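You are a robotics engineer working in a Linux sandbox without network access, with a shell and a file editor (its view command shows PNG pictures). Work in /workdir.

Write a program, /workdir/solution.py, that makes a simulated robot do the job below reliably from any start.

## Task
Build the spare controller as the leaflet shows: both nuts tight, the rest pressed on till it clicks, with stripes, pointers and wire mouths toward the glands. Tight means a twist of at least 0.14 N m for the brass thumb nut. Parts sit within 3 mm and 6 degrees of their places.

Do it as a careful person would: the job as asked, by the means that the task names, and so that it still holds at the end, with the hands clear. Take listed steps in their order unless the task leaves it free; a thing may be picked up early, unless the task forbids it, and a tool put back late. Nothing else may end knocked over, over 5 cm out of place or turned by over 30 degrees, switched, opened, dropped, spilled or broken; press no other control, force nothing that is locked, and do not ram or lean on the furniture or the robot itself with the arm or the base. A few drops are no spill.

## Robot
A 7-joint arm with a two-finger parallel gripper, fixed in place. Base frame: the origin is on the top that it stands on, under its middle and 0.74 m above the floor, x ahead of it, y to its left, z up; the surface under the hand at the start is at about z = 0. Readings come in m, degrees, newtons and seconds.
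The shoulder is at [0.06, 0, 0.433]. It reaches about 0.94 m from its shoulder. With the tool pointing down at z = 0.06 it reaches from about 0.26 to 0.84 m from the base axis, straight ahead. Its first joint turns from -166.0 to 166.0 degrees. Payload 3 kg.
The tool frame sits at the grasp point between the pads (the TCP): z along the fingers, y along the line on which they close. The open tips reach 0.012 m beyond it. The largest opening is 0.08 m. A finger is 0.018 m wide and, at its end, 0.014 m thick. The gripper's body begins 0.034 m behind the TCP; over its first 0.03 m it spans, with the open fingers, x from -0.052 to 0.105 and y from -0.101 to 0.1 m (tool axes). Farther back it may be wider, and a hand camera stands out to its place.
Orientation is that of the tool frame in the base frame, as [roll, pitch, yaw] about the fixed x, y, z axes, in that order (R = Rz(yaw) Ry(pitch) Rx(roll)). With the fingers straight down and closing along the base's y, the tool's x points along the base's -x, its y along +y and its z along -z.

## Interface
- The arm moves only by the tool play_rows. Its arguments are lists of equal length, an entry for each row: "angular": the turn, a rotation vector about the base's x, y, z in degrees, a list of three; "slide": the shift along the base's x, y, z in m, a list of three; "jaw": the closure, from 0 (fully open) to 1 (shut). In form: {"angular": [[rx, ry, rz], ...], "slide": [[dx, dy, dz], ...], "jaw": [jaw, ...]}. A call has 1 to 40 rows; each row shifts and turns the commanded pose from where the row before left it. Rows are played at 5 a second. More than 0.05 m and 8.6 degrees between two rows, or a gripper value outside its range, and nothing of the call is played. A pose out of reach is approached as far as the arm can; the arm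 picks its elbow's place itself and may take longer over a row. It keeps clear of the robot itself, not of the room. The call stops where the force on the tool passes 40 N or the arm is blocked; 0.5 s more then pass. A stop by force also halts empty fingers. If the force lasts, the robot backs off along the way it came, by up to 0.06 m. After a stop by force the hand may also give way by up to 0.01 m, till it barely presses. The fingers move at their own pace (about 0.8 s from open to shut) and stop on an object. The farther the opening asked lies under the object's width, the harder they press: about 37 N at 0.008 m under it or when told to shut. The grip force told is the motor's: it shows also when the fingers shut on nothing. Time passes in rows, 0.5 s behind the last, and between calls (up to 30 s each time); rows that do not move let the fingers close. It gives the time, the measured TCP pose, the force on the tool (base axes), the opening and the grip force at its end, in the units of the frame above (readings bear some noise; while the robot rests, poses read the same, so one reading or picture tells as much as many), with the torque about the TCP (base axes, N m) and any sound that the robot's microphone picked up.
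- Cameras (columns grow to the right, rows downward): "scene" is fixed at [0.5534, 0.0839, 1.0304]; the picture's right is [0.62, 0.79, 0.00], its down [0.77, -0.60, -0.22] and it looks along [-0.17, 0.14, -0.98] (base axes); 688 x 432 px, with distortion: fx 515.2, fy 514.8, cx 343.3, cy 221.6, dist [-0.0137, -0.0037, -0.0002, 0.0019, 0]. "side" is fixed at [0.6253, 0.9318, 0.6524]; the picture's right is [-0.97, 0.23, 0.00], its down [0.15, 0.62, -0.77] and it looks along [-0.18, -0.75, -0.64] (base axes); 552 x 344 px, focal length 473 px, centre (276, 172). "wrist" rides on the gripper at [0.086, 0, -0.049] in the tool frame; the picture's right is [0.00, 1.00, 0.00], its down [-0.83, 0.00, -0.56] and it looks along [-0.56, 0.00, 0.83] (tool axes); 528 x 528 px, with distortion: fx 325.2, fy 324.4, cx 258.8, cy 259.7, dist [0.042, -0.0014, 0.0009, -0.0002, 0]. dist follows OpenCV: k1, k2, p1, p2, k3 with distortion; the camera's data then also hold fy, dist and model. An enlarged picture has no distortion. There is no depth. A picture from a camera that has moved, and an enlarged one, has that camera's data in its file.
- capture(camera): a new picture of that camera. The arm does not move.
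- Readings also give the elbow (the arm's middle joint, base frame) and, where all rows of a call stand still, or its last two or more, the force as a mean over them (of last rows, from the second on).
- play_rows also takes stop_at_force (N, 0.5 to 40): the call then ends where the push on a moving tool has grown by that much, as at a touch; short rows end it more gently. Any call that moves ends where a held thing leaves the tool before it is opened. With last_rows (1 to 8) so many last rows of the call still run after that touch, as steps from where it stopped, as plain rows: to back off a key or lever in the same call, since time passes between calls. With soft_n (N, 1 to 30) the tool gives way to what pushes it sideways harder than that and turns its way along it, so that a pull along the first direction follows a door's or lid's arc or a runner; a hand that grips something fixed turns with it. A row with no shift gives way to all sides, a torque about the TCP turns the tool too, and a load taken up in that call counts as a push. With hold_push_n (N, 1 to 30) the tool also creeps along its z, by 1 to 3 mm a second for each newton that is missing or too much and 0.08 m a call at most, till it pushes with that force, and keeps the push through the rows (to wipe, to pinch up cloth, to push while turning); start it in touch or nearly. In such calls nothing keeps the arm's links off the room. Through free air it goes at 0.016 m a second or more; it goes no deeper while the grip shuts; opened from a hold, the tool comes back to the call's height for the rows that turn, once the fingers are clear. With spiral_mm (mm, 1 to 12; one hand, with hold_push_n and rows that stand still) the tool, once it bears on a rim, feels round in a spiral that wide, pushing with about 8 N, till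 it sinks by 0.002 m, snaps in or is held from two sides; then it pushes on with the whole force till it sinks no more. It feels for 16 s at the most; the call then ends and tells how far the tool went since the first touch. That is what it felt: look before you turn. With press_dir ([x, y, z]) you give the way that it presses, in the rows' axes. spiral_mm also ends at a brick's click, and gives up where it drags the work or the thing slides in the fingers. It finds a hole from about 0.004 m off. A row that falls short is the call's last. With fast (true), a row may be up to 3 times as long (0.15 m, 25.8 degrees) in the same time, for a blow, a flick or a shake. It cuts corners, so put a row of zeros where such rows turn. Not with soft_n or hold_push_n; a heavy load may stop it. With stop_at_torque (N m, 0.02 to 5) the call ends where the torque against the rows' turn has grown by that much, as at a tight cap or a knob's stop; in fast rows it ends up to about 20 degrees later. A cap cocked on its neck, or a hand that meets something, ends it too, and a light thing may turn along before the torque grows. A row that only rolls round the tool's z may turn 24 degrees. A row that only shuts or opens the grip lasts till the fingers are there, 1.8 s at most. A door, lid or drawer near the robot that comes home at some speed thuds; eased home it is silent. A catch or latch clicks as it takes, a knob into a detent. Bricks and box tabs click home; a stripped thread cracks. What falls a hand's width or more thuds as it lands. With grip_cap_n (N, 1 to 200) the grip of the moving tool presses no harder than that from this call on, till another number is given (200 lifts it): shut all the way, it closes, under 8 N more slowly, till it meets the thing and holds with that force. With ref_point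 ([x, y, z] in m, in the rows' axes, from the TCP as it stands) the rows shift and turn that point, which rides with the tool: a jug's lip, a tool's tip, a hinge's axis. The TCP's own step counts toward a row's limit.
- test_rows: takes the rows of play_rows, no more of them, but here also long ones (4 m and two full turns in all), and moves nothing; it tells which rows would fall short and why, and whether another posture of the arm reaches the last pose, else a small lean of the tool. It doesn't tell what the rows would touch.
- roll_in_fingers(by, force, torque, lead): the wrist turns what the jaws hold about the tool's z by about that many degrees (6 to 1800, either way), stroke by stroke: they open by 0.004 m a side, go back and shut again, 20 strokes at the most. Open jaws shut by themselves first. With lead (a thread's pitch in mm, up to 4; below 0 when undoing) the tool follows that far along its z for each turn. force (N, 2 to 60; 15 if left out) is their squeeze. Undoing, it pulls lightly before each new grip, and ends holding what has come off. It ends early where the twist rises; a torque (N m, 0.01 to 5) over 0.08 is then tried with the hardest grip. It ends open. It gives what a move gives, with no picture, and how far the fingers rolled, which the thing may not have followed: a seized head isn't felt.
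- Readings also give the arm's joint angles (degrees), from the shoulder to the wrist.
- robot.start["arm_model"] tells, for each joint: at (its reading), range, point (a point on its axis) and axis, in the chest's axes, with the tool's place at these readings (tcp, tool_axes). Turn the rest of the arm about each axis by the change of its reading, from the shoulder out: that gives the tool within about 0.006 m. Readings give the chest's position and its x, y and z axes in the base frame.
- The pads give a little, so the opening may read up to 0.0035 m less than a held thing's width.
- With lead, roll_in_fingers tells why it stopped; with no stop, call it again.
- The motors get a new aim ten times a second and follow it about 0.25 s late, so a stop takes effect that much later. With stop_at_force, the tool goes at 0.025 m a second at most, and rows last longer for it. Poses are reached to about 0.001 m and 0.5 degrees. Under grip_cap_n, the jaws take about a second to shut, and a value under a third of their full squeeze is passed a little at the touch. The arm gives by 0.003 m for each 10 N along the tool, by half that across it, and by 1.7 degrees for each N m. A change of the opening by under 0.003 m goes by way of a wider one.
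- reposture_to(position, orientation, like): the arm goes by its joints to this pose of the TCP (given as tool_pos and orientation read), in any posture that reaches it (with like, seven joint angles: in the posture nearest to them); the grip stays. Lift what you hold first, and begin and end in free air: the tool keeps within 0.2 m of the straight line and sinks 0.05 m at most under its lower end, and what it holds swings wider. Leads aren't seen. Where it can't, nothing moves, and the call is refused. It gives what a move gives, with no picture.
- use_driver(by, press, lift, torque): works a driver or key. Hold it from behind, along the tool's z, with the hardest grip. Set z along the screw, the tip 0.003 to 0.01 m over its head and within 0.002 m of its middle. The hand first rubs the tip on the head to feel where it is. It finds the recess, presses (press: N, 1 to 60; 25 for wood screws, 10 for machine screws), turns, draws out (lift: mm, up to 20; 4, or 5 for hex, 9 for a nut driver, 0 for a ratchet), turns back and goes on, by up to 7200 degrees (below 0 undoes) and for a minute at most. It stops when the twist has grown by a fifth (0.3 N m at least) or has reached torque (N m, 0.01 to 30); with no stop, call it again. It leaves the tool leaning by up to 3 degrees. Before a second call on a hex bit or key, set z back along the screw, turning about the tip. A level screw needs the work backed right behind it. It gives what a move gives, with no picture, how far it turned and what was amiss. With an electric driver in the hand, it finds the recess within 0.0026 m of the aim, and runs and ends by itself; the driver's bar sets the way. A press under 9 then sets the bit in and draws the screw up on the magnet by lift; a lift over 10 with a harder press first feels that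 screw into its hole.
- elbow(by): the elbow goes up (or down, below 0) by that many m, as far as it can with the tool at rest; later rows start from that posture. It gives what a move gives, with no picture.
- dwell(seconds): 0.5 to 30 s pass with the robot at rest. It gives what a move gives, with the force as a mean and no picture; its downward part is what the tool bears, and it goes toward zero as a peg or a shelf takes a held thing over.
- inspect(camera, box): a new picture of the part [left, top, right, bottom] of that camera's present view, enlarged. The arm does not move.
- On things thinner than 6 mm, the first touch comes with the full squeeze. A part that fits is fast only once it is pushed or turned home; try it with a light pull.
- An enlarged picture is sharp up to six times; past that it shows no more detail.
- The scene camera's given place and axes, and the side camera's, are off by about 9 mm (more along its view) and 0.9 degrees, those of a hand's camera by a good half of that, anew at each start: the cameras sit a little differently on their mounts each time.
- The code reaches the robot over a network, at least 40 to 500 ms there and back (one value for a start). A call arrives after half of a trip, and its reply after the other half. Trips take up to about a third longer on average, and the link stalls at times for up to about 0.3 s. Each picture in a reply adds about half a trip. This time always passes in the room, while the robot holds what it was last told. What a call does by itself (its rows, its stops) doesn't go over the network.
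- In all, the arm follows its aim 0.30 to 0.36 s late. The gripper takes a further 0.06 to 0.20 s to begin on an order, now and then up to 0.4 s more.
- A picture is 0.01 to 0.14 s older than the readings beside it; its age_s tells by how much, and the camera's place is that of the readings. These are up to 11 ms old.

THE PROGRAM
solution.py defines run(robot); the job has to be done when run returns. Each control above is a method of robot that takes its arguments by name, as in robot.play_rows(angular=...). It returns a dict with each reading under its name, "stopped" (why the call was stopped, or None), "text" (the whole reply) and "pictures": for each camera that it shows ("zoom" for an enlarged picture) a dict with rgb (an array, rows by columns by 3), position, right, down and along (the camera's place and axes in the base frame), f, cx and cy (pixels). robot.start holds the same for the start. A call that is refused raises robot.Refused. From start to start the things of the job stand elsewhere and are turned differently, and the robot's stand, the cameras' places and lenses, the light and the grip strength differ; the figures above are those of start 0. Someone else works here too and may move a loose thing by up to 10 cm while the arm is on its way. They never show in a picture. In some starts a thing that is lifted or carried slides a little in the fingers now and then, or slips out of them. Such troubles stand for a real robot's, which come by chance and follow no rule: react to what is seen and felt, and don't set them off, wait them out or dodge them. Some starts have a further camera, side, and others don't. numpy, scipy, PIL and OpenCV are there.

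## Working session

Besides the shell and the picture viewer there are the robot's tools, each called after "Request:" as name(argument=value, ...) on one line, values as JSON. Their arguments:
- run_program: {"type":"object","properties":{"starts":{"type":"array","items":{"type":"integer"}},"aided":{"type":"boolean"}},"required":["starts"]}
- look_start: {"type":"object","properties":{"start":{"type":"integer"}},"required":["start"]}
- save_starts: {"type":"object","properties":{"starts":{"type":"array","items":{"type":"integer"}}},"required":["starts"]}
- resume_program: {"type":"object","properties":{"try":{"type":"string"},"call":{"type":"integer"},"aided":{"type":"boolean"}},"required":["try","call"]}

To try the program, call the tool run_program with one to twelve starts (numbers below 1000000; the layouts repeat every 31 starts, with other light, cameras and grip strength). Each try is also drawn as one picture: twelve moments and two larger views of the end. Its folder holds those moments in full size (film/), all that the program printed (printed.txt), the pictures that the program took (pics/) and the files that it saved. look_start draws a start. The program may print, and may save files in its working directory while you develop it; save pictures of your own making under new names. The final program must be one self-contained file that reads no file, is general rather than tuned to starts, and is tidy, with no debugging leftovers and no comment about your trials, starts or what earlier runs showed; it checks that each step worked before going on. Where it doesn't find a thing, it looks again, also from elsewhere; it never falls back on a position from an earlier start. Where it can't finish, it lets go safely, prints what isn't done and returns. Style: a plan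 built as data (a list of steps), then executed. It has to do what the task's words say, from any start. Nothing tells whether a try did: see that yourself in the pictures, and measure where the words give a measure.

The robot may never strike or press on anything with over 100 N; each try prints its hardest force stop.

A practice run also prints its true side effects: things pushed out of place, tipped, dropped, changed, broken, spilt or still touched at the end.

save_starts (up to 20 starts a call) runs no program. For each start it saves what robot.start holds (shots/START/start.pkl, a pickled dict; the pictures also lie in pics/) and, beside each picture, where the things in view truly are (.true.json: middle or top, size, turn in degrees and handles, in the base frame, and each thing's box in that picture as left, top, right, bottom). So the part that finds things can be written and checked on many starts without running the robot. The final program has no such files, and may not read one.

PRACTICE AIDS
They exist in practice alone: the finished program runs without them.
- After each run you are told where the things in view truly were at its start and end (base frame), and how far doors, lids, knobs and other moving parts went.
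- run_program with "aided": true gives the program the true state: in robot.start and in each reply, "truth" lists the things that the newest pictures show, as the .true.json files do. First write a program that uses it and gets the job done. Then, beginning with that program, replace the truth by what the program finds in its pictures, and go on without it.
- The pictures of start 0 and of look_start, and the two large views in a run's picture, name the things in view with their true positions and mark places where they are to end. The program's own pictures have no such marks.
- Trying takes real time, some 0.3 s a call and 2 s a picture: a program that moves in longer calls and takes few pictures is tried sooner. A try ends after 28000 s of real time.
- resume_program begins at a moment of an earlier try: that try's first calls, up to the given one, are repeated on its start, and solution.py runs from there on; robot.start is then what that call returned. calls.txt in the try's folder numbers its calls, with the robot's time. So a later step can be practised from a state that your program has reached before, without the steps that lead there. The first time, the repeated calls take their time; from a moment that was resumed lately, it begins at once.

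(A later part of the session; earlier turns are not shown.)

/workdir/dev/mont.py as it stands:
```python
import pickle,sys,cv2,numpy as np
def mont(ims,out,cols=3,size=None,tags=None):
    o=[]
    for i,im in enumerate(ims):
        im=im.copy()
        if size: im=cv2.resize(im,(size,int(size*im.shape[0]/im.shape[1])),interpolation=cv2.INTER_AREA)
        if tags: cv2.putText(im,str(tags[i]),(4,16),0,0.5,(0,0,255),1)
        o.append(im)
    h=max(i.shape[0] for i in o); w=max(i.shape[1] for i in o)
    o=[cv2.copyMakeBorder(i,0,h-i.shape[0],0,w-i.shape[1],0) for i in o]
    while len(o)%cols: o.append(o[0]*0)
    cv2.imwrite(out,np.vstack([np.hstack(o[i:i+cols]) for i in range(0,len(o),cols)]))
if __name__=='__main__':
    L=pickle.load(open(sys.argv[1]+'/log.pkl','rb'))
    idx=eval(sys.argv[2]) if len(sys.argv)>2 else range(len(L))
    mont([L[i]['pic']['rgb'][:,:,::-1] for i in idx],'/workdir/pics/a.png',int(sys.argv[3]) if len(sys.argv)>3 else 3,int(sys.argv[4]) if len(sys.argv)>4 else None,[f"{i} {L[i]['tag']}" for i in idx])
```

```bash
cd /workdir; cat > dev/show <<'E'
#!/bin/sh
# show RUN from to : condensed log
awk -v a=$2 -v b=$3 '{ if ($1 ~ /^[0-9]+$/) n=$1; if (n>=a && n<=b) print }' runs/$1*/full.txt | grep -v -e ' [a-z_/]*go [0-9e]' -e '/settle ' | sed -e 's/the force on the tool changed by as much as was asked; the commanded pose now lies on the row.s line, as far along as the tool got/F/' -e "s/{'stop_at_force': /{s/" -e "s/{'grip_cap_n': /{g/" -e 's/mean force/mf/' -e 's/np.float64//' -e "s/{'hold_push_n': \([0-9]*\), 'spiral_mm': \([0-9.]*\), 'press_dir': [^}]*}/{SPIRAL \1 \2}/" -e 's/the tool went since the first touch/went/' | cut -c1-240
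E
chmod +x dev/show; dev/show 024_start0 168 301
```

```text
>> sits circuit board True [ 0.5 -0.1 -0.1 -0.1  0.   0.3] 0.44 2.18 err [-1.1 -0.7 -0.1] yaw 0 tilt 0/0 
>> STEP both nuts tight
>> grasp thumb nut [708. 276.  10.] 1.4 lean 0 w 19 bite 7.3 spare 6.0 swivel False
>> grasp thumb nut [445. 285.  10.] 1.4 lean -0 w 19 bite 7.3 spare 6.0 swivel False
175 464 pick 1 {g200} [710.7 276.6  83.7] F[0.0, 0.0, -0.4] w30.5 mf: [0.05, 0.1, 0.03]
>> confirm thumb nut True [ 0.1 -0.1  0.  -0.   0.   0.4] 0.44 1.94 err [-0.4 -0.2 -0.3] yaw 0 tilt 0/0
177 467 pick/come_down 9 {s5} [710.5 277.1  54.3] F[0.3, -0.3, -0.1] w30.5 
>> settled [ 0.35 -0.29  0.64 -0.08 -0.05 -0.35]
178 472 pick 17 {s4} [710.  277.8  23.8] F[-0.2, -0.1, -0.7] w30.5 
179 473 pick 1 {g200} [710.1 277.7  23.8] F[-0.1, 0.3, 0.0] w17.6 mf: [0.18, -0.07, -0.2]
180 474 pick 3  [709.7 277.8  35.6] F[-0.4, 0.5, -0.6] w17.6 
181 476 pick 4  [709.9 277.4  83.3] F[0.0, 0.3, -0.3] w17.6 
182 477  1 {g200} [710.  277.4  83.4] F[-0.4, 0.7, 0.0] w17.6 mf: [0.05, -0.2, -0.5]
>> hold thumb nut moved [ 0.3 -0.3 -0.7 -0.1  0.2  0. ] 0.41 err [ 0.  -0.5  0.3] yaw 0 tilt 1/0
185 483 enter/come_down 13 {s5} [626.  243.6  55.8] F[0.2, -0.1, 0.1] w17.6 
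>> settled [-0.31 -0.09 -0.46 -0.15 -0.21 -0.21]
186 486 enter 18 {s4} [626.2 242.8  46.5] F[-0.1, -0.2, 0.1] w17.6 stopped in row 12: F
>> enter thumb nut True [-0.1 -0.9  5.7 -0.1 -0.1 -0.1]
191 494 screw 1 {g200} [624.7 241.9 103.4] F[0.4, 0.5, -0.4] w30.1 mf: [-0.07, 0.0, -0.19]
192 498 screw/come_down 16 {s5} [624.  241.2  43.9] F[0.9, 0.0, 0.3] w30.1 
>> settled [-0.18  0.1   0.04 -0.14  0.32 -0.21]
193 551 screw roll_in_fingers {'by': 720, 'lead': 1.0, 'torque': 0.2} [624.5 241.2  41.2] F[0.7, -0.9, -0.2] w29.6 mf: [0.3, 0.11, -0.17] | fingers rolled: 720.0 | strokes: 6
194 603 screw roll_in_fingers {'by': 720, 'lead': 1.0, 'torque': 0.2} [624.7 241.1  39.1] F[-0.4, 0.6, 0.3] w29.6 mf: [0.02, -0.09, -0.08] | fingers rolled: 720.0 | strokes: 6
195 662 screw roll_in_fingers {'by': 720, 'lead': 1.0, 'torque': 0.2} [624.4 239.5  38.5] F[0.0, -3.2, 0.4] w29.8 mf: [-0.47, -2.57, 0.19] | fingers rolled: 720.0 | strokes: 7
196 693 screw roll_in_fingers {'by': 720, 'lead': 1.0, 'torque': 0.2} [623.9 241.1  38.8] F[0.4, 0.0, -0.8] w28.9 mf: [-0.12, -0.01, 0.17] | fingers rolled: 195.0 | strokes: 4 | stopped: the twist at the wrist rose to the torque asked for
197 694 screw 1 {g200} [623.9 241.1  38.8] F[0.2, -0.6, -0.8] w33.9 mf: [0.12, 0.04, 0.2]
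198 696 screw 8  [624.  241.5  98.8] F[-0.2, -1.0, 1.1] w33.9 
>> sits thumb nut True [-0.5 -0.3  0.3  0.2 -0.   2.1] 0.48 1.57 err [-0.3 -0.3  0.6] yaw 0 tilt 0/0 
>> grasp thumb nut [445. 285.  10.] 1.4 lean -0 w 19 bite 7.3 spare 6.0 swivel False
205 713 pick 1 {g200} [444.5 286.7  83.3] F[-0.7, 0.0, -0.6] w31.0 mf: [0.05, -0.08, 0.09]
>> confirm thumb nut True [-0.1 -0.4 -0.   0.  -0.  -0. ] 0.36 0.8 err [-0.4 -1.3 -0.4] yaw 0 tilt 0/0
207 716 pick/come_down 9 {s5} [444.7 288.1  52.9] F[-0.2, -0.5, -0.9] w31.0 
>> settled [ 0.53  0.43 -0.68 -0.07 -0.21  0.09]
208 720 pick 17 {s4} [444.3 288.2  23.4] F[0.2, 0.3, 0.2] w31.0 
209 721 pick 1 {g200} [444.3 288.1  23.3] F[-0.1, -0.3, -0.7] w17.8 mf: [-0.02, -0.03, 0.24]
210 723 pick 3  [444.3 287.   34.7] F[0.0, -0.5, -0.4] w17.8 
211 724 pick 4  [444.2 286.5  82.6] F[0.2, 0.5, -0.4] w17.8 
212 725  1 {g200} [444.2 286.5  82.6] F[-0.4, -0.9, 0.2] w17.8 mf: [0.2, -0.09, -0.24]
>> hold thumb nut moved [ 0.5 -0.3 -0.9 -0.2 -0.   0. ] 0.51 err [-0.3 -1.1  1.2] yaw 0 tilt 0/0
215 732 enter/come_down 13 {s5} [489.5 178.3  55.3] F[0.2, 0.4, -0.9] w17.8 
>> settled [ 0.3   0.67 -0.57 -0.01  0.15 -0.01]
217 736 enter 18 {s4} [488.8 177.   46.3] F[-0.1, -0.8, 0.0] w17.8 stopped in row 11: F
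>> enter thumb nut True [-0.4 -0.5  5.9 -0.   0.1 -0. ]
222 745 screw 1 {g200} [487.6 175.4 104.1] F[0.7, 0.5, -0.2] w29.6 mf: [0.03, -0.06, -0.19]
223 749 screw/come_down 16 {s5} [487.8 175.8  43.7] F[0.3, -0.8, -1.0] w29.6 
>> settled [-0.54  0.16  0.49  0.07 -0.44  0.09]
225 794 screw roll_in_fingers {'by': 720, 'lead': 1.0, 'torque': 0.2} [487.3 175.2  42.7] F[-0.4, -0.9, 0.0] w29.4 mf: [-0.05, -0.06, 0.05] | fingers rolled: 720.0 | strokes: 5
226 846 screw roll_in_fingers {'by': 720, 'lead': 1.0, 'torque': 0.2} [487.3 174.3  40.8] F[-0.9, 0.2, 0.6] w29.4 mf: [-0.23, -0.09, -0.02] | fingers rolled: 720.0 | strokes: 5
227 899 screw roll_in_fingers {'by': 720, 'lead': 1.0, 'torque': 0.2} [487.4 174.3  39.3] F[0.3, 0.4, 0.1] w29.2 mf: [-0.18, 0.02, 0.12] | fingers rolled: 720.0 | strokes: 5
228 957 screw roll_in_fingers {'by': 720, 'lead': 1.0, 'torque': 0.2} [487.5 174.6  38.7] F[0.7, -0.9, -0.9] w29.8 mf: [-0.08, 0.08, 0.14] | fingers rolled: 720.0 | strokes: 5
229 996 screw roll_in_fingers {'by': 720, 'lead': 1.0, 'torque': 0.2} [487.6 174.5  38.5] F[0.2, 0.4, 0.3] w29.7 mf: [0.01, 0.22, 0.02] | fingers rolled: 220.0 | strokes: 4 | stopped: the twist at the wrist rose to the torque asked for
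230 997 screw 1 {g200} [487.6 174.5  38.4] F[0.3, -0.2, 0.7] w33.9 mf: [-0.21, 0.02, -0.11]
231 999 screw 8  [487.7 175.   98.4] F[0.3, 0.8, 0.3] w33.9 
>> sits thumb nut True [-0.7 -0.5  0.5 -1.3 -0.4 -1. ] 0.44 1.69 err [-0.6 -1.2  1. ] yaw 0 tilt 1/0 
>> STEP both capacitors
>> grasp capacitor [348. 108.  11.] 3.0 lean 90 w 22 bite 5.9 spare 6.0 swivel True
>> grasp capacitor [ 375. -148.   11.] 3.0 lean 90 w 22 bite 7.3 spare 6.0 swivel True
238 1018 pick 1 {g200} [ 381.5 -153.6   78.1] F[0.0, -0.5, -1.0] w33.9 mf: [0.0, -0.03, -0.03]
>> confirm capacitor True [ 0.2 -0.3  0.   0.   0.   0.3] 0.37 1.58 err [-0.2  0.2  0.1] yaw 1 tilt 90/90
240 1021 pick/come_down 9 {s5} [ 381.7 -153.8   48.2] F[1.2, -0.7, -0.2] w33.9 
>> settled [-0.46  0.65  0.56  0.1   0.17  0.28]
241 1025 pick 16 {s4} [ 381.  -153.7   17.9] F[0.3, 0.7, -0.8] w33.9 
242 1028 pick 1 {g4} [ 381.  -153.6   17.9] F[-1.0, -1.0, -0.3] w21.3 mf: [-0.11, -0.22, 0.25]
243 1029 pick 3  [ 380.8 -153.7   30.5] F[-0.2, -1.0, -0.7] w21.3 
244 1032 pick 4  [ 381.5 -154.2   78.8] F[-0.7, -0.4, 0.7] w0.0 stopped in row 4: the held thing left the tool; the commanded pose is now the measured one
>> study black [ 433. -204.   13.] ('capacitor', 'err [-0.3 -1.1  0. ] yaw 0 tilt 90/90', (1.84))
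>> grasp capacitor [348. 108.  11.] 3.5 lean 90 w 22 bite 5.9 spare 6.0 swivel True
>> grasp capacitor [ 435. -196.   11.] 2.9 lean 90 w 22 bite 7.3 spare 6.0 swivel True
264 1080 pick 1 {g200} [ 427.4 -191.2   77.3] F[-0.2, -0.8, 0.6] w34.1 mf: [0.08, -0.04, 0.04]
>> confirm capacitor True [-0.1  0.1  0.  -0.   0.  -0.2] 0.48 1.56 err [-0.4 -0.9  0. ] yaw 0 tilt 90/90
266 1083 pick/come_down 9 {s5} [ 428.8 -191.3   47.2] F[0.0, 0.1, 0.0] w34.1 
>> settled [ 0.39 -0.22  0.67  0.06  0.21 -0.15]
268 1088 pick 16 {s4} [ 427.4 -190.1   17.8] F[-0.9, 0.2, 0.1] w34.1 
269 1091 pick 1 {g4} [ 427.3 -190.1   17.6] F[-0.6, 0.8, -0.6] w21.0 mf: [-0.06, 0.03, 0.05]
270 1092 pick 3  [ 427.6 -190.5   29.1] F[-1.0, -0.3, -1.3] w21.0 
271 1094 pick 4  [ 428.2 -189.1   77.3] F[-0.3, 0.8, -0.6] w21.0 
273 1104 swivel/come_down 17 {s5} [430.9 155.3  48.9] F[-0.1, 0.2, -0.4] w21.0 
>> settled [ 0.57  0.25 -0.41 -0.04 -0.18 -0.13]
274 1110 swivel 29 {s10} [446.1 170.3  60.3] F[0.0, 1.2, 0.3] w21.4 
275 1112 swivel 5  [445.  169.9 120.1] F[-0.2, -0.4, -0.1] w21.4 
>> hold capacitor moved [ 0.9  0.1  0.   0.   1.5 -0. ] 0.15 err [-2.4 -2.4 -1.5] yaw -3 tilt 2/23
277 1114  1 {g200} [444.9 169.8 120.3] F[-0.9, -0.4, -0.5] w20.2 mf: [0.13, 0.26, -0.25]
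>> hold capacitor moved [-0.4 -0.1  0.3 -0.2 -3.  -1.5] 0.13 err [ 0.2 -2.2 -1.6] yaw -2 tilt 3/25
281 1123 enter/come_down 14 {s5} [597.1 217.9  67.1] F[-0.2, -0.3, -0.7] w20.2 
>> settled [ 0.51 -0.22 -1.46 -0.02 -0.18 -0.26]
282 1126 enter 13 {s4} [597.1 217.8  64.1] F[0.5, 1.3, 1.1] w20.2 stopped in row 9: F
283 1143 enter 3 {SPIRAL 10 4} [588.5 227.6  54.8] F[-0.9, -0.4, 1.9] w20.2 mf: [-0.13, -0.25, 7.6] | went: [-0.009, 0.0095, -0.009] | stopped in row 3: it sank and bears again, or is held from two sides; the commanded pose is now the measu
>> enter capacitor True [-8.1  9.5 -3.4 -0.1  0.8 -0.1]
284 1146  19 {s24} [590.  227.3  53.9] F[-1.1, 0.5, 2.6] w20.2 stopped in row 15: F
290 1159 press_with_tips 1 {g200} [596.6 217.7 131.2] F[0.5, -0.2, 0.0] w0.0 mf: [0.21, -0.01, -0.05]
291 1162 press_with_tips/come_down 13 {s5} [595.9 217.1  84.1] F[-0.4, -0.2, -0.3] w0.0 
>> settled [ 0.1  0.3 -0.6  0.3  0.   0. ]
294 1171 press_with_tips 30 {s24} [599.8 218.9  70.3] F[-1.6, -0.4, 2.6] w0.0 stopped in row 30: F
295 1174 press_with_tips 11  [597.  216.6 130.9] F[-0.4, 0.0, -0.5] w0.0 
>> sits capacitor False [-0.4  0.3 -0.3  0.3 -0.1 -3.9] 0.1 1.56 err [  7.1 -12.    2. ] yaw -4 tilt 0/39 
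>> GIVEN UP both capacitors
```

View /workdir/runs/024_start0/film.png

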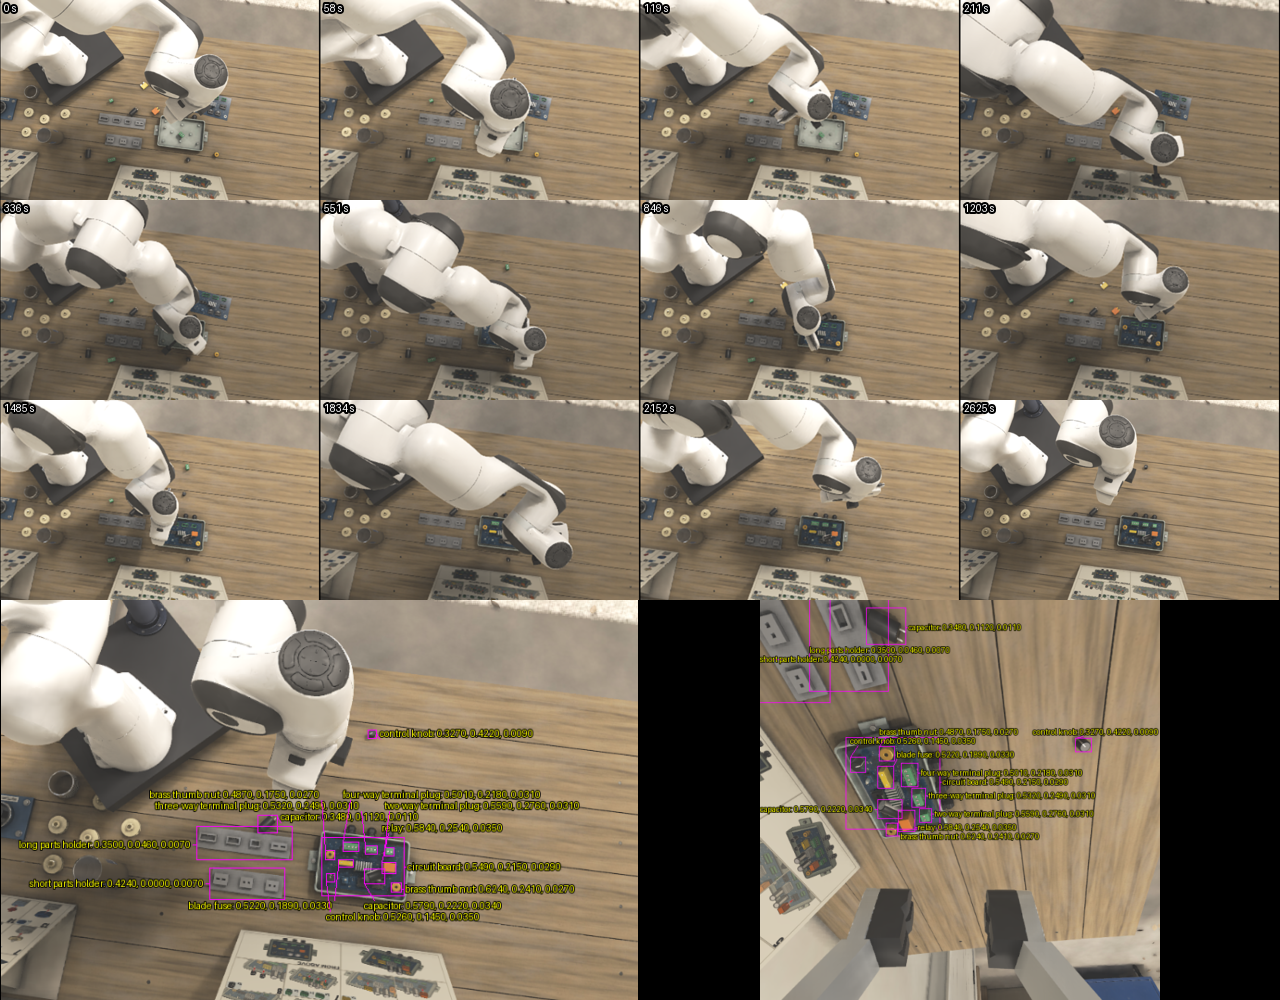

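```bash
cd /workdir; dev/show 024_start0 402 600 | grep -v -e 'settled' -e ' pick [0-9]*  ' -e 'pick/come_down'
```

```text
403 1398 pick 1 {g200} [405.4 173.6  77.4] F[0.4, 0.0, 0.5] w36.0 mf: [0.17, 0.09, 0.02]
>> confirm relay True [ 0.1 -0.3 -0.  -0.   0.  -0.1] 0.58 0.89 err [-0.3 -0.7  0.1] yaw 0 tilt 90/90
407 1406 pick 16 {s4} [406.1 173.9  18.9] F[-0.2, 0.1, -0.1] w36.0 
408 1408 pick 1 {g4} [406.1 173.8  18.8] F[-0.6, -0.3, -0.3] w24.0 mf: [-0.19, -0.05, -0.1]
412 1420 swivel/come_down 17 {s5} [433.8 159.   46.4] F[0.0, 0.3, -0.6] w24.0 
413 1425 swivel 21 {s10} [447.8 172.3  55.7] F[-0.3, -0.3, 1.4] w24.0 
414 1427 swivel 6  [446.7 171.7 115.1] F[0.1, 0.2, -0.3] w24.0 
>> hold relay moved [  3.   -0.3   3.3  -0.1 -13.   -0. ] 0.55 err [-0.1 -0.5  0.7] yaw 0 tilt 13/12
416 1429  1 {g200} [446.7 171.8 115.1] F[0.9, -0.2, 0.3] w23.0 mf: [0.14, -0.01, -0.44]
>> hold relay moved [-0.2 -0.   0.1  0.  -0.2 -0.1] 0.58 err [-0.3  0.3  0.8] yaw 1 tilt 0/2
419 1438 enter/come_down 14 {s5} [586.9 252.   66.5] F[-2.0, 1.0, 3.5] w23.0 
422 1442 enter 13 {s4} [586.6 252.2  65.4] F[-1.1, 0.9, 0.9] w23.0 stopped in row 5: F
423 1460 enter 3 {SPIRAL 10 4} [587.1 249.9  59.7] F[-1.6, -4.9, 11.6] w23.0 mf: [-0.44, 0.83, 7.56] | went: [0.001, -0.0033, -0.0039]
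>> enter relay True [ 0.3 -0.6  4.1  0.3  0.1  0.1]
424 1463  21 {s24} [587.7 250.5  56.1] F[0.5, 1.2, 1.4] w23.0 heard: snap | stopped in row 15: F
>> sits relay True [ 0.4 -0.1  0.4  0.3  0.3  0.5] 0.63 1.1 err [-0.5 -0.5  0.1] yaw 1 tilt 0/1 heard: snap
>> STEP fuse
>> grasp fuse [282. 219.   5.] 6.8 lean 90 w 29 bite 7.3 spare 6.0 swivel True
436 1493 pick 1 {g200} [287.6 220.   72.6] F[-0.4, 0.3, -0.6] w40.9 mf: [-0.23, -0.04, 0.11]
>> confirm fuse True [ 0.6 -0.1 -0.   0.  -0.   0. ] 0.56 2.06 err [-0.4  0.3  0.7] yaw 0 tilt 90/89
440 1502 pick 17 {s4} [288.7 219.9  12.4] F[-0.4, 0.1, 0.6] w40.9 stopped in row 17: F
442 1505 pick 1 {g4} [289.  220.7  13.2] F[0.2, -0.8, 0.0] w29.0 mf: [0.04, -0.04, 0.12]
446 1520 swivel/come_down 16 {s5} [438.4 163.4  41.6] F[-0.3, -0.4, -1.0] w29.0 
448 1526 swivel 21 {s10} [449.7 175.   57.9] F[0.2, 0.3, 0.3] w28.7 
449 1528 swivel 6  [449.5 174.2 118. ] F[-0.9, 0.2, -0.4] w28.7 
>> hold fuse moved [ 0.7 -0.3  2.2  0.  -6.9 -0. ] 0.52 err [ 0.1 -0.7  0.3] yaw -0 tilt 7/7
451 1529  1 {g200} [449.5 174.4 118. ] F[0.4, -0.2, 0.1] w28.1 mf: [0.24, -0.04, 0.06]
>> hold fuse moved [ 0.3 -0.1 -0.1  0.1 -1.2 -0. ] 0.55 err [-0.6  0.7  1. ] yaw 0 tilt 1/0
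454 1538 enter/come_down 14 {s5} [523.9 185.   66.8] F[0.2, 0.2, 0.5] w28.1 
456 1542 enter 13 {s4} [525.9 184.7  61.9] F[0.2, 1.2, -1.0] w28.1 stopped in row 8: F
457 1549 enter 3 {SPIRAL 10 4} [524.5 183.5  60.1] F[-1.4, 1.3, 0.4] w28.1 mf: [-0.68, -0.36, 7.27] | went: [-0.0015, -0.0013, -0.0015] | stopped in row 3: it sank and bears again, or is held from two sides; the commanded pose is now the me
>> enter fuse True [-1.1 -1.   4.4  1.1 -1.1  0.3]
458 1552  21 {s24} [525.8 184.6  55.9] F[0.7, -0.2, 0.7] w28.1 heard: snap | stopped in row 14: F
>> sits fuse True [0.1 0.  0.1 0.6 0.6 0.1] 0.6 1.92 err [-0.7 -0.7 -0.1] yaw 0 tilt 1/1 heard: snap
>> STEP two-way plug
>> grasp 2-way plug [250.  61.  16.] 4.7 lean 45 w 16 bite 8.8 spare 6.0 swivel True
469 1576 pick 1 {g200} [251.8  59.1  84.5] F[-0.4, -0.3, -0.6] w28.0 mf: [0.04, 0.0, -0.02]
>> confirm 2-way plug True [ 0.   0.2 -0.  -0.  -0.   0.3] 0.59 2.09 err [-0.7 -0.4  0.1] yaw 1 tilt 0/0
473 1583 pick 16 {s4} [251.5  61.1  25.7] F[0.1, -1.3, 0.1] w28.0 
474 1585 pick 1 {g4} [251.5  61.1  25.7] F[-0.6, 0.8, 0.3] w16.2 mf: [-0.06, 0.02, 0.22]
478 1597 swivel/come_down 17 {s5} [489.7 102.   40.1] F[-0.5, 0.3, -0.5] w16.2 
479 1602 swivel 21 {s10} [500.  111.4  46.5] F[-0.3, 0.4, -0.3] w16.2 
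480 1604 swivel 6  [500.2 110.5 105.6] F[0.3, -0.7, -0.3] w16.2 
>> hold 2-way plug moved [  1.3  -0.1   0.6   0.1 -12.4  -0. ] 0.34 err [ 0.9  1.1 -0.5] yaw 1 tilt 13/11
482 1606  1 {g200} [500.3 110.6 105.7] F[0.5, -0.8, 0.0] w15.5 mf: [-0.02, 0.04, -0.09]
>> hold 2-way plug moved [ 0.2 -0.2 -0.1 -0.2 -0.3 -0.1] 0.37 err [-0.6  0.2 -0.3] yaw 0 tilt 0/1
485 1615 enter/come_down 14 {s5} [558.7 275.8  53.1] F[0.5, -0.2, -0.4] w15.5 
487 1619 enter 13 {s4} [557.7 276.6  49.1] F[0.9, 0.8, 0.3] w15.5 stopped in row 10: F
488 1625 enter 3 {SPIRAL 10 4} [558.1 276.7  44.4] F[-0.7, 0.4, 0.2] w15.5 mf: [0.41, 0.38, 7.28] | went: [0.0003, 0.0001, -0.004] | heard: snap | stopped in row 3: it sank and bears again, or is held from two sides; the commanded pose is n
>> enter 2-way plug True [ 0.4  1.1  0.3  0.1  0.  -0. ]
489 1628  17 {s24} [558.5 276.7  43.4] F[-1.0, 0.7, 0.5] w15.5 stopped in row 13: F
>> sits 2-way plug True [ 0.3 -0.1  0.2 -0.2 -0.8 -0.5] 0.49 2.09 err [-1.2 -0.9 -0.1] yaw -0 tilt 1/1 heard: snap
>> STEP three-way plug
>> grasp 3-way plug [333. 423.  16.] 0.0 lean 0 w 14 bite 7.3 spare 6.0 swivel False
499 1650 pick 1 {g200} [331.3 422.2  87.4] F[0.1, -0.1, -0.4] w26.5 mf: [0.12, -0.03, 0.0]
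>> confirm 3-way plug True [ 0.1  0.4 -0.  -0.   0.  -0.2] 0.56 2.13 err [-0.1  0.1  0.3] yaw -0 tilt 0/0
503 1658 pick 16 {s4} [331.6 422.7  28.5] F[-0.5, -0.5, -0.3] w26.5 
504 1659 pick 1 {g200} [331.6 422.6  28.4] F[-1.0, 0.3, 0.9] w13.0 mf: [-0.24, 0.05, -0.06]
507 1663  1 {g200} [331.6 423.1  87.4] F[0.1, -0.2, 0.7] w13.0 mf: [0.3, 0.33, -0.05]
>> hold 3-way plug moved [ 0.6 -0.4 -0.5  0.2  0.6 -0. ] 0.45 err [ 0.1 -0.4 -0.3] yaw -1 tilt 1/1
510 1672 enter/come_down 14 {s5} [531.4 250.2  56.2] F[0.2, 0.1, -0.2] w13.0 
511 1674 enter 13 {s4} [532.1 249.9  52.5] F[1.1, -0.1, 0.3] w13.0 stopped in row 8: F
512 1687 enter 3 {SPIRAL 10 4} [532.5 250.2  47.9] F[1.7, -0.7, 1.3] w13.0 mf: [0.01, -0.01, 7.52] | went: [0.0004, 0.0004, -0.0041] | heard: snap | stopped in row 3: it sank and bears again, or is held from two sides; the commanded pose is
>> enter 3-way plug True [ 1.  -0.3  1.5 -0.5  0.5 -0.4]
513 1690  18 {s24} [532.4 250.2  46.4] F[0.4, 0.0, 0.7] w13.0 stopped in row 13: F
>> sits 3-way plug True [ 0.2 -0.3  0.3 -0.1 -0.2  0.3] 0.51 2.17 err [-1.  -0.1  0. ] yaw 1 tilt 0/0 heard: snap
>> STEP four-way plug
>> grasp 4-way plug [456. -82.  16.] 12.0 lean 0 w 31 bite 8.8 spare 6.0 swivel False
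524 1716 pick 1 {g200} [454.5 -81.8  81.9] F[-0.7, 0.7, -0.1] w42.9 mf: [-0.09, 0.16, 0.02]
>> confirm 4-way plug True [-0.1 -0.2  0.  -0.  -0.  -0.2] 0.46 2.06 err [-0.7 -0.5  0.2] yaw 0 tilt 0/0
528 1724 pick 16 {s4} [453.4 -81.3  21.8] F[0.8, 0.4, -0.2] w42.9 
529 1725 pick 1 {g200} [453.3 -81.3  21.7] F[0.2, 0.2, 0.1] w30.6 mf: [0.09, -0.02, -0.15]
532 1729  1 {g200} [453.3 -80.9  82.4] F[0.4, -0.3, -0.8] w30.6 mf: [0.02, -0.19, -0.12]
536 1747 set_down 14 {s4} [295.2 460.5  28.7] F[-0.8, -0.7, 0.2] w30.6 
537 1750 set_down 15 {s2.5} [295.7 461.   21.8] F[0.0, -0.1, 0.9] w30.6 stopped in row 10: F
>> study green [294. 458.  16.] ('4-way plug', 'err [-0.9 -0.5  0.3] yaw 0 tilt 0/0', (2.01))
>> grasp 4-way plug [293. 458.  16.] 0.0 lean 0 w 14 bite 7.3 spare 6.0 swivel False
549 1781 pick 1 {g200} [292.1 457.2  87.3] F[0.4, 0.4, -0.7] w25.6 mf: [-0.12, 0.07, 0.11]
>> confirm 4-way plug True [ 0.  -0.1 -0.   0.   0.  -0.3] 0.56 2.14 err [-0.8 -0.5  0.3] yaw 0 tilt 0/0
552 1788 pick 17 {s4} [292.6 457.2  27.3] F[-0.3, 0.3, 0.3] w25.6 
553 1789 pick 1 {g200} [292.5 457.1  27.3] F[0.5, -0.4, 0.9] w13.1 mf: [-0.18, 0.12, 0.14]
556 1793  1 {g200} [292.4 457.6  87.7] F[0.5, 0.4, 0.0] w13.1 mf: [-0.14, 0.11, 0.23]
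>> hold 4-way plug moved [ 0.9 -0.4  2.2  0.  -0.1 -0.1] 0.46 err [-0.6 -0.3  0.4] yaw 0 tilt 0/0
>> hold 4-way plug moved [ 0.1 -0.1  0.  -0.  -0.2  0.1] 0.48 err [ 0.1 -1.1 -0.1] yaw 0 tilt 0/0
563 1808 enter/come_down 14 {s5} [500.1 219.1  57.5] F[-0.5, 0.2, -0.3] w13.1 
564 1809 enter 13 {s4} [500.6 218.2  56. ] F[2.1, -1.0, -0.8] w13.1 stopped in row 4: F
565 1817 enter 3 {SPIRAL 10 4} [501.8 218.4  52.3] F[-1.0, 1.0, 0.7] w13.1 mf: [1.33, -0.85, 7.55] | went: [0.001, 0.0, -0.0019] | stopped in row 3: it sank and bears again, or is held from two sides; the commanded pose is now the measured 
>> enter 4-way plug True [ 1.3 -0.9  4.4  0.6  1.2  0.3]
566 1821  21 {s24} [501.4 218.8  48.2] F[-1.0, -0.3, 0.7] w13.1 heard: snap | stopped in row 15: F
>> sits 4-way plug True [ 0.2 -0.2  0.3  0.1  0.1  0.5] 0.52 2.19 err [-1.  -0.2  0. ] yaw 1 tilt 0/0 heard: snap
>> STEP both knobs
>> grasp knob [651. 170.   9.] 0.2 lean -0 w 16 bite 7.5 spare 6.0 swivel False
>> grasp knob [420. 335.   9.] 0.2 lean 0 w 16 bite 7.5 spare 6.0 swivel False
576 1844 pick 1 {g200} [417.6 332.4  75.4] F[0.5, 0.3, -0.2] w28.3 mf: [-0.07, 0.27, 0.2]
>> confirm knob True [ 0.1 -0.5  0.  -0.   0.   1. ] 0.47 0.4 err [-1.  -0.5  0.4] yaw 1 tilt 0/0
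579 1851 pick 16 {s4} [419.4 331.   15.5] F[-0.5, 0.3, -0.2] w28.3 
580 1852 pick 1 {g200} [419.4 331.   15.5] F[-0.4, -0.2, 0.5] w15.4 mf: [0.19, 0.28, 0.35]
583 1856  1 {g200} [420.  329.9  74.6] F[0.1, -0.6, -1.0] w15.4 mf: [0.22, -0.25, -0.3]
>> hold knob moved [ 0.7 -0.2 -0.2 -0.1  0.7  4.3] 0.4 err [-0.  -0.7  0.6] yaw -3 tilt 1/0
586 1863 enter/come_down 13 {s5} [524.  141.3  53. ] F[1.1, -1.0, -0.2] w15.4 
587 1866 enter 15 {s4} [524.3 140.8  41.5] F[1.9, -0.1, -1.5] w15.4 heard: snap | stopped in row 15: F
>> enter knob True [-0.  -1.1  0.7 -0.3 -0.1 -0.3]
588 1869  17 {s24} [524.3 140.8  41.4] F[0.1, -0.3, 0.3] w15.4 stopped in row 11: F
>> sits knob False [-0.2 -0.4  0.4 -0.5 -0.1  4.3] 0.51 0.27 err [-0.7 -0.8  0.3] yaw 1 tilt 1/0 heard: snap
```

```bash
cd /workdir; cat dev/tools.py; for s in 32 33; do echo ==== $s; grep -n -e STEP -e GIVEN runs/024_start$s/full.txt | cut -c1-80; done; head -c 2500 runs/024_start32/printed.txt
```

```text
import sys,glob,pickle,os
sys.path.insert(0,'/workdir/dev')
from mont import mont
def use(g,*pats):
    for f in sorted(glob.glob('/workdir/src/*.py')):
        if not pats or os.path.basename(f)[:2] in pats: exec(compile(open(f).read(),f,'exec'),g)
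use(globals(),'01','02','03')
np.set_printoptions(precision=2,suppress=True,linewidth=200)
def load(r): return pickle.load(open(glob.glob(f'/workdir/runs/{r}*/log.pkl')[0],'rb'))
def draw(view,items,zoom=1,crop=None):
    im=cv2.resize(view.rgb[:,:,::-1],None,fx=zoom,fy=zoom,interpolation=cv2.INTER_CUBIC).copy()
    for shape,pose in items:
        p,s,a,_=shape.edges_seen(apply(inverse(pose),view.eye))
        for u in (view.project(apply(pose,p))+.5)*zoom-.5:
            if abs(u).max()<5000: cv2.circle(im,tuple(int(round(x*8)) for x in u),4,(255,0,255),-1,cv2.LINE_AA,3)
    if crop:
        shape,pose=items[0]; c=(view.project(apply(pose,shape.middle))*zoom).astype(int); r=int(shape.radius*crop*view.scale(pose[:3,3])*zoom)
        im=cv2.getRectSubPix(im,(2*r,2*r),(float(c[0]),float(c[1])))
    return im
def measure(make,par,free,groups,reaches=(3,2,1.5,1,.7,.5),spacing=1.0,mount=None):
    """groups: list of [pose, views, spread]; fits the named dims"""
    par=dict(par); free=list(free); p0=np.array([par[k] for k in free],float); n=len(free); guess=[g[0] for g in groups]
    for reach in reaches:
        sh=Shape(make(par),spacing); D=[]; E0=ENDS(sh.solids); P=sh.edges.points; dv=E0[:,1]-E0[:,0]
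        t=np.clip(np.einsum('nej,ej->ne',P[:,None]-E0[:,0],dv)/(dv**2).sum(1),0,1); eo=np.linalg.norm(E0[:,0]+t[...,None]*dv-P[:,None],axis=2).argmin(1); pw=t[np.arange(len(P)),eo]
        for k in free:
            d=(ENDS(make({**par,k:par[k]+.01}))-E0)[eo]/.01
            D.append(d[:,0]+(d[:,1]-d[:,0])*pw[:,None])
        D=np.array(D).reshape(n,-1,3); S=[[EdgeSearch(v,sh,g[0],reach) for v in g[1]] for g in groups]; dp=np.zeros(n); cur=np.array([par[k] for k in free],float)
        from scipy.spatial import cKDTree
        tree=cKDTree(P)
        for ss in S:
            for s in ss: s.seen=tree.query(s.points)[1] if len(s.points) else np.zeros(0,int)
        nv=sum(len(s) for s in S); off=np.zeros((nv,3))
        for width in reach*np.array([.8,.6,.45,.35,.3]):
            m=n+6*len(groups)+3*nv; N=np.zeros((m,m)); b=np.zeros(m); N[:n,:n]=np.eye(n)/4; b[:n]=(p0-cur-dp)/4; W=[]; vi=0
            for gi,g in enumerate(groups):
                sl=slice(n+6*gi,n+6*gi+6); pr=np.diag(np.array(g[2],float)**-2); N[sl,sl]+=pr; b[sl]+=pr@twist_between(g[0],guess[gi])
                for s in S[gi]:
                    w=apply(g[0],s.points+np.einsum('k,knj->nj',dp,D[:,s.seen]))+off[vi]; mi,we=s.match(w,width)
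                    J=np.zeros((len(w),m)); J[:,:n]=np.einsum('knj,nj->nk',D[:,s.seen]@g[0][:3,:3].T,s.across); J[:,sl]=s.slopes(w,g[0][:3,3])
                    o=n+6*len(groups)+3*vi; J[:,o:o+3]=s.across; k=len(w)*.02/width**2+1; N[o:o+3,o:o+3]+=np.eye(3)*k; b[o:o+3]-=off[vi]*k; vi+=1
                    N+=J.T*we@J/width**2; b+=J.T@(we*mi)/width**2; W.append(we)
            x=np.linalg.solve(N,b); dp+=x[:n]; off+=x[n+6*len(groups):].reshape(-1,3)
            for gi,g in enumerate(groups): g[0]=nudged(g[0],x[n+6*gi:n+6*gi+6])
        for k,d in zip(free,dp): par[k]+=d
    sd=np.sqrt(np.diag(np.linalg.inv(N)))[:n]
    print(' '.join(f"{k}={par[k]:.2f}"+('?' if s>.1 else '') for k,s in zip(free,sd)),'support',np.concatenate(W).mean().round(2))
    for g in groups: print('   pose',g[0][:3,3],Rotation.from_matrix(g[0][:3,:3]).as_euler('xyz',degrees=True))
    return par
def calib(shape,pose,views,mount,reaches=(4,3,2,1.5,1,.7,.5),spread=(20,20,1e-3,1e-3,1e-3,10)):
    guess=pose
    for reach in reaches:
        for v in views: v.pose=v.tool@mount
        S=[EdgeSearch(v,shape,pose,reach) for v in views]
        for width in reach*np.array([.8,.6,.45,.35,.3]):
            N=np.diag(np.r_[spread,[10]*3,[2]*3].astype(float)**-2); b=N@np.r_[twist_between(pose,guess),twist_between(mount,NOM)]; W=[]
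            for s in S:
                v=s.view; now=v.tool@mount; w=apply(v.pose@inverse(now)@pose,s.points); mi,we=s.match(w,width)
                J=np.c_[s.slopes(w,pose[:3,3]),-s.slopes(w,v.eye)@np.kron(np.eye(2),v.tool[:3,:3])]
                N+=J.T*we@J/width**2; b+=J.T@(we*mi)/width**2; W.append(we)
            x=np.linalg.solve(N,b); pose=nudged(pose,x[:6]); mount=nudged(mount,x[6:])
    for v in views: v.pose=v.tool@mount
    print('mount',twist_between(NOM,mount),'pose',pose[:3,3],heading(pose[:3,0]),np.array([w.mean() for w in W]))
    return pose,mount

NOM=shift(86,0,-49)@turn(Y*-34.2)@turn(Z*90)
def TP(l):
    T=shift(l['p']*1000); T[:3,:3]=l['R']; return T
def VW(l,M): return View(l['pic'],TP(l),M)
def G(p): return type('g',(),p)
def ENDS(solids): return np.concatenate([s.corners[s.edges[:,:2]] for s in solids])
==== 32
1:>> STEP find the things
84:>> STEP board onto the studs
143:>> STEP both nuts tight
229:>> GIVEN UP both nuts tight
235:>> STEP both capacitors
369:>> GIVEN UP both capacitors
455:>> STEP relay
492:>> STEP fuse
529:>> STEP two-way plug
556:>> STEP three-way plug
585:>> STEP four-way plug
613:>> STEP both knobs
788:>> GIVEN UP both knobs
==== 33
1:>> STEP find the things
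80:>> STEP board onto the studs
145:>> STEP both nuts tight
238:>> GIVEN UP both nuts tight
288:>> STEP both capacitors
437:>> GIVEN UP both capacitors
526:>> STEP relay
647:>> STEP fuse
707:>> GIVEN UP fuse
745:>> STEP two-way plug
873:>> STEP three-way plug
1013:>> GIVEN UP three-way plug
1080:>> STEP four-way plug
1187:>> STEP both knobs
[181 515] confirm thumb nut False [ 0. -0.  0.  0.  0. -0.] 0.0 0.0 err [-33.8 -53.1  -0.9] yaw 0 tilt 0/0
both nuts tight: the thumb nut isn't where it was
both nuts tight: the nut isn't tight on the board
[257 1141] GIVEN UP both nuts tight
[308 1281] sits capacitor False [-0.3  0.3  1.4 -0.7 -1.4  1.3] 0.13 1.72 err [-10.5  -1.1   3.8] yaw -48 tilt 2/90 
both capacitors: the capacitor doesn't sit in its place
[322 1314] study black [616. 216.  31.] None
[328 1328] study black [445. 195.  13.] None
[334 1344] study black [487. 153.  22.] None
[340 1353] study black [568. 312.  22.] None
[346 1369] study brass [490. 177.  40.] None
[387 1453] study black [616. 222.  31.] None
[393 1467] study black [568. 315.  22.] None
[399 1484] study black [ 226. -222.   49.] None
[406 1503] study black [-170. -378.   13.] None
[417 1542] study brass [487. 174.  31.] None
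[425 1566] study brass [391. 333.  13.] None
[431 1579] study brass [331. 123.  13.] None
[438 1595] study brass [331. 147.   4.] None
both capacitors: the fingers have no room at the capacitor
[438 1595] GIVEN UP both capacitors
[453 1628] study black [574. 303.  31.] None
[459 1642] study black [652. 219.  13.] None
[465 1657] study black [589. 141.  31.] None
[471 1671] study black [631. 186.  22.] None
[477 1690] study brass [487. 171.  31.] None
[518 1775] study black [613. 219.  40.] None
[525 1791] study black [568. 312.  31.] None
[534 1818] study black [ -32. -342.   49.] None
[543 1838] study black [   1. -351.   40.] None
[551 1866] study brass [487. 174.  31.] None
[557 1883] study brass [403. 333.  13.] None
[563 1898] study brass [331. 123.  13.] None
[569 1912] study brass [334. 147.   4.] None
[753 2410] sits knob False [ 0.2 -0.2  0.5 -0.7 -0.1  2.9] 0.47 -0.44 err [-0.5  0.1  0.5] yaw 2 tilt 1/0 heard: snap
both knobs: the knob doesn't sit in its place
[768 2445] study black [451. 198.  22.] None
[775 2460] study black [613. 216.  40.] None
[781 2477] study black [565. 312.  22.] None
[787 2492] study black [643. 246.   4.] None
[793 2508] study black [451. 198.  22.] None
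[800 2523] study black [613. 216.  40.] None
[806 2542] study black [565. 312.  22.] None
[812 2557] study black [643. 246.   4.] None
[818 2569] study brass [487. 174.  31.] None
[862 2660] study black [613. 219.  40.] None
[872 2691] study black [-170. -378.   13.] None
[879 2713] study black [-116. -447.   13.] None
[888 2738] study black [ -29. -339.   49.] None
[897 2767] study black [613. 219.  40.] None
[905
```

```bash
cd /workdir; sed -n '/STEP both cap/,/GIVEN UP both cap/p' runs/024_start32/full.txt > /tmp/a; mkdir -p runs/zz; cp /tmp/a runs/zz/full.txt; dev/show zz 0 9999 | grep -v -e 'settled' -e 'pick/come_down' -e 'study '
```

```text
>> STEP both capacitors
>> grasp capacitor [212. 143.  12.] inf False
>> grasp capacitor [ 326. -159.   11.] 2.7 lean 90 w 22 bite 7.3 spare 6.0 swivel True
270 1183 pick 1 {g200} [ 329.6 -153.4   78.9] F[1.2, 0.3, 0.3] w33.9 mf: [-0.01, -0.07, 0.01]
>> confirm capacitor True [ 0.4 -0.4  0.   0.  -0.   0.3] 0.36 1.72 err [ 0.3 -0.7  0.2] yaw 0 tilt 90/90
275 1193 pick 17 {s4} [ 329.8 -154.2   17.6] F[0.4, -0.5, 0.3] w33.9 
276 1196 pick 1 {g4} [ 329.7 -154.1   17.6] F[0.0, 0.4, 0.5] w21.4 mf: [-0.03, -0.04, 0.08]
277 1198 pick 3  [ 329.4 -153.9   29.3] F[0.4, -0.5, -0.7] w21.4 
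278 1200 pick 4  [ 330.2 -154.3   77.8] F[-0.1, 0.6, -0.6] w21.4 
280 1212 swivel/come_down 16 {s5} [431.9 156.1  46.6] F[0.5, 0.1, -0.2] w21.4 
281 1217 swivel 20 {s10} [444.6 170.7  58.5] F[0.8, 0.3, -0.9] w21.4 
282 1219 swivel 5  [444.7 168.  119.7] F[0.3, -0.7, -0.4] w21.4 
>> hold capacitor moved [ 1.4 -0.1 -0.3 -0.  -1.2 -4.8] 0.11 err [-7.2 -7.9 -9.1] yaw -45 tilt 1/90
284 1222  1 {g200} [444.8 168.2 119.7] F[0.1, -0.6, -0.5] w20.7 mf: [-0.14, 0.02, -0.39]
>> hold capacitor moved [ 1.2 -0.1 -0.3  0.  -1.3 -2. ] 0.06 err [-10.6  -1.1  -8.7] yaw -47 tilt 1/90
287 1230 enter/come_down 14 {s5} [594.9 218.4  66. ] F[0.1, -0.7, -0.2] w20.7 
289 1234 enter 13 {s4} [596.4 218.2  54.2] F[0.1, 0.5, 0.3] w20.7 
>> enter capacitor True [ 0.3 -0.1 -1.3 -0.1 -0.2 -0.3]
290 1238  15 {s24} [597.1 218.   43.9] F[-2.1, -1.3, 7.9] w20.7 
291 1240 unload 3  [596.9 217.9  44. ] F[0.7, 1.0, 2.9] w20.7 mf: [1.3, 0.69, 2.71]
292 1241 unload 3  [596.6 217.8  44. ] F[-0.4, -0.2, 0.1] w20.7 mf: [0.35, -0.03, 1.03]
298 1255 press_with_tips 1 {g200} [595.9 218.2 131.5] F[-0.7, 0.7, 0.6] w0.0 mf: [0.0, 0.0, 0.08]
299 1258 press_with_tips/come_down 13 {s5} [596.7 217.2  84.9] F[0.1, 0.3, -0.9] w0.0 
301 1267 press_with_tips 30 {s24} [596.4 218.8  59.5] F[-2.6, -0.7, 6.6] w0.0 
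302 1270 press_with_tips 13  [595.6 218.4 131.2] F[0.0, -0.8, -0.3] w0.0 
>> sits capacitor False [-0.3  0.3  1.4 -0.7 -1.4  1.3] 0.13 1.72 err [-10.5  -1.1   3.8] yaw -48 tilt 2/90 
>> grasp capacitor [212. 143.  12.] inf False
>> GIVEN UP both capacitors
```

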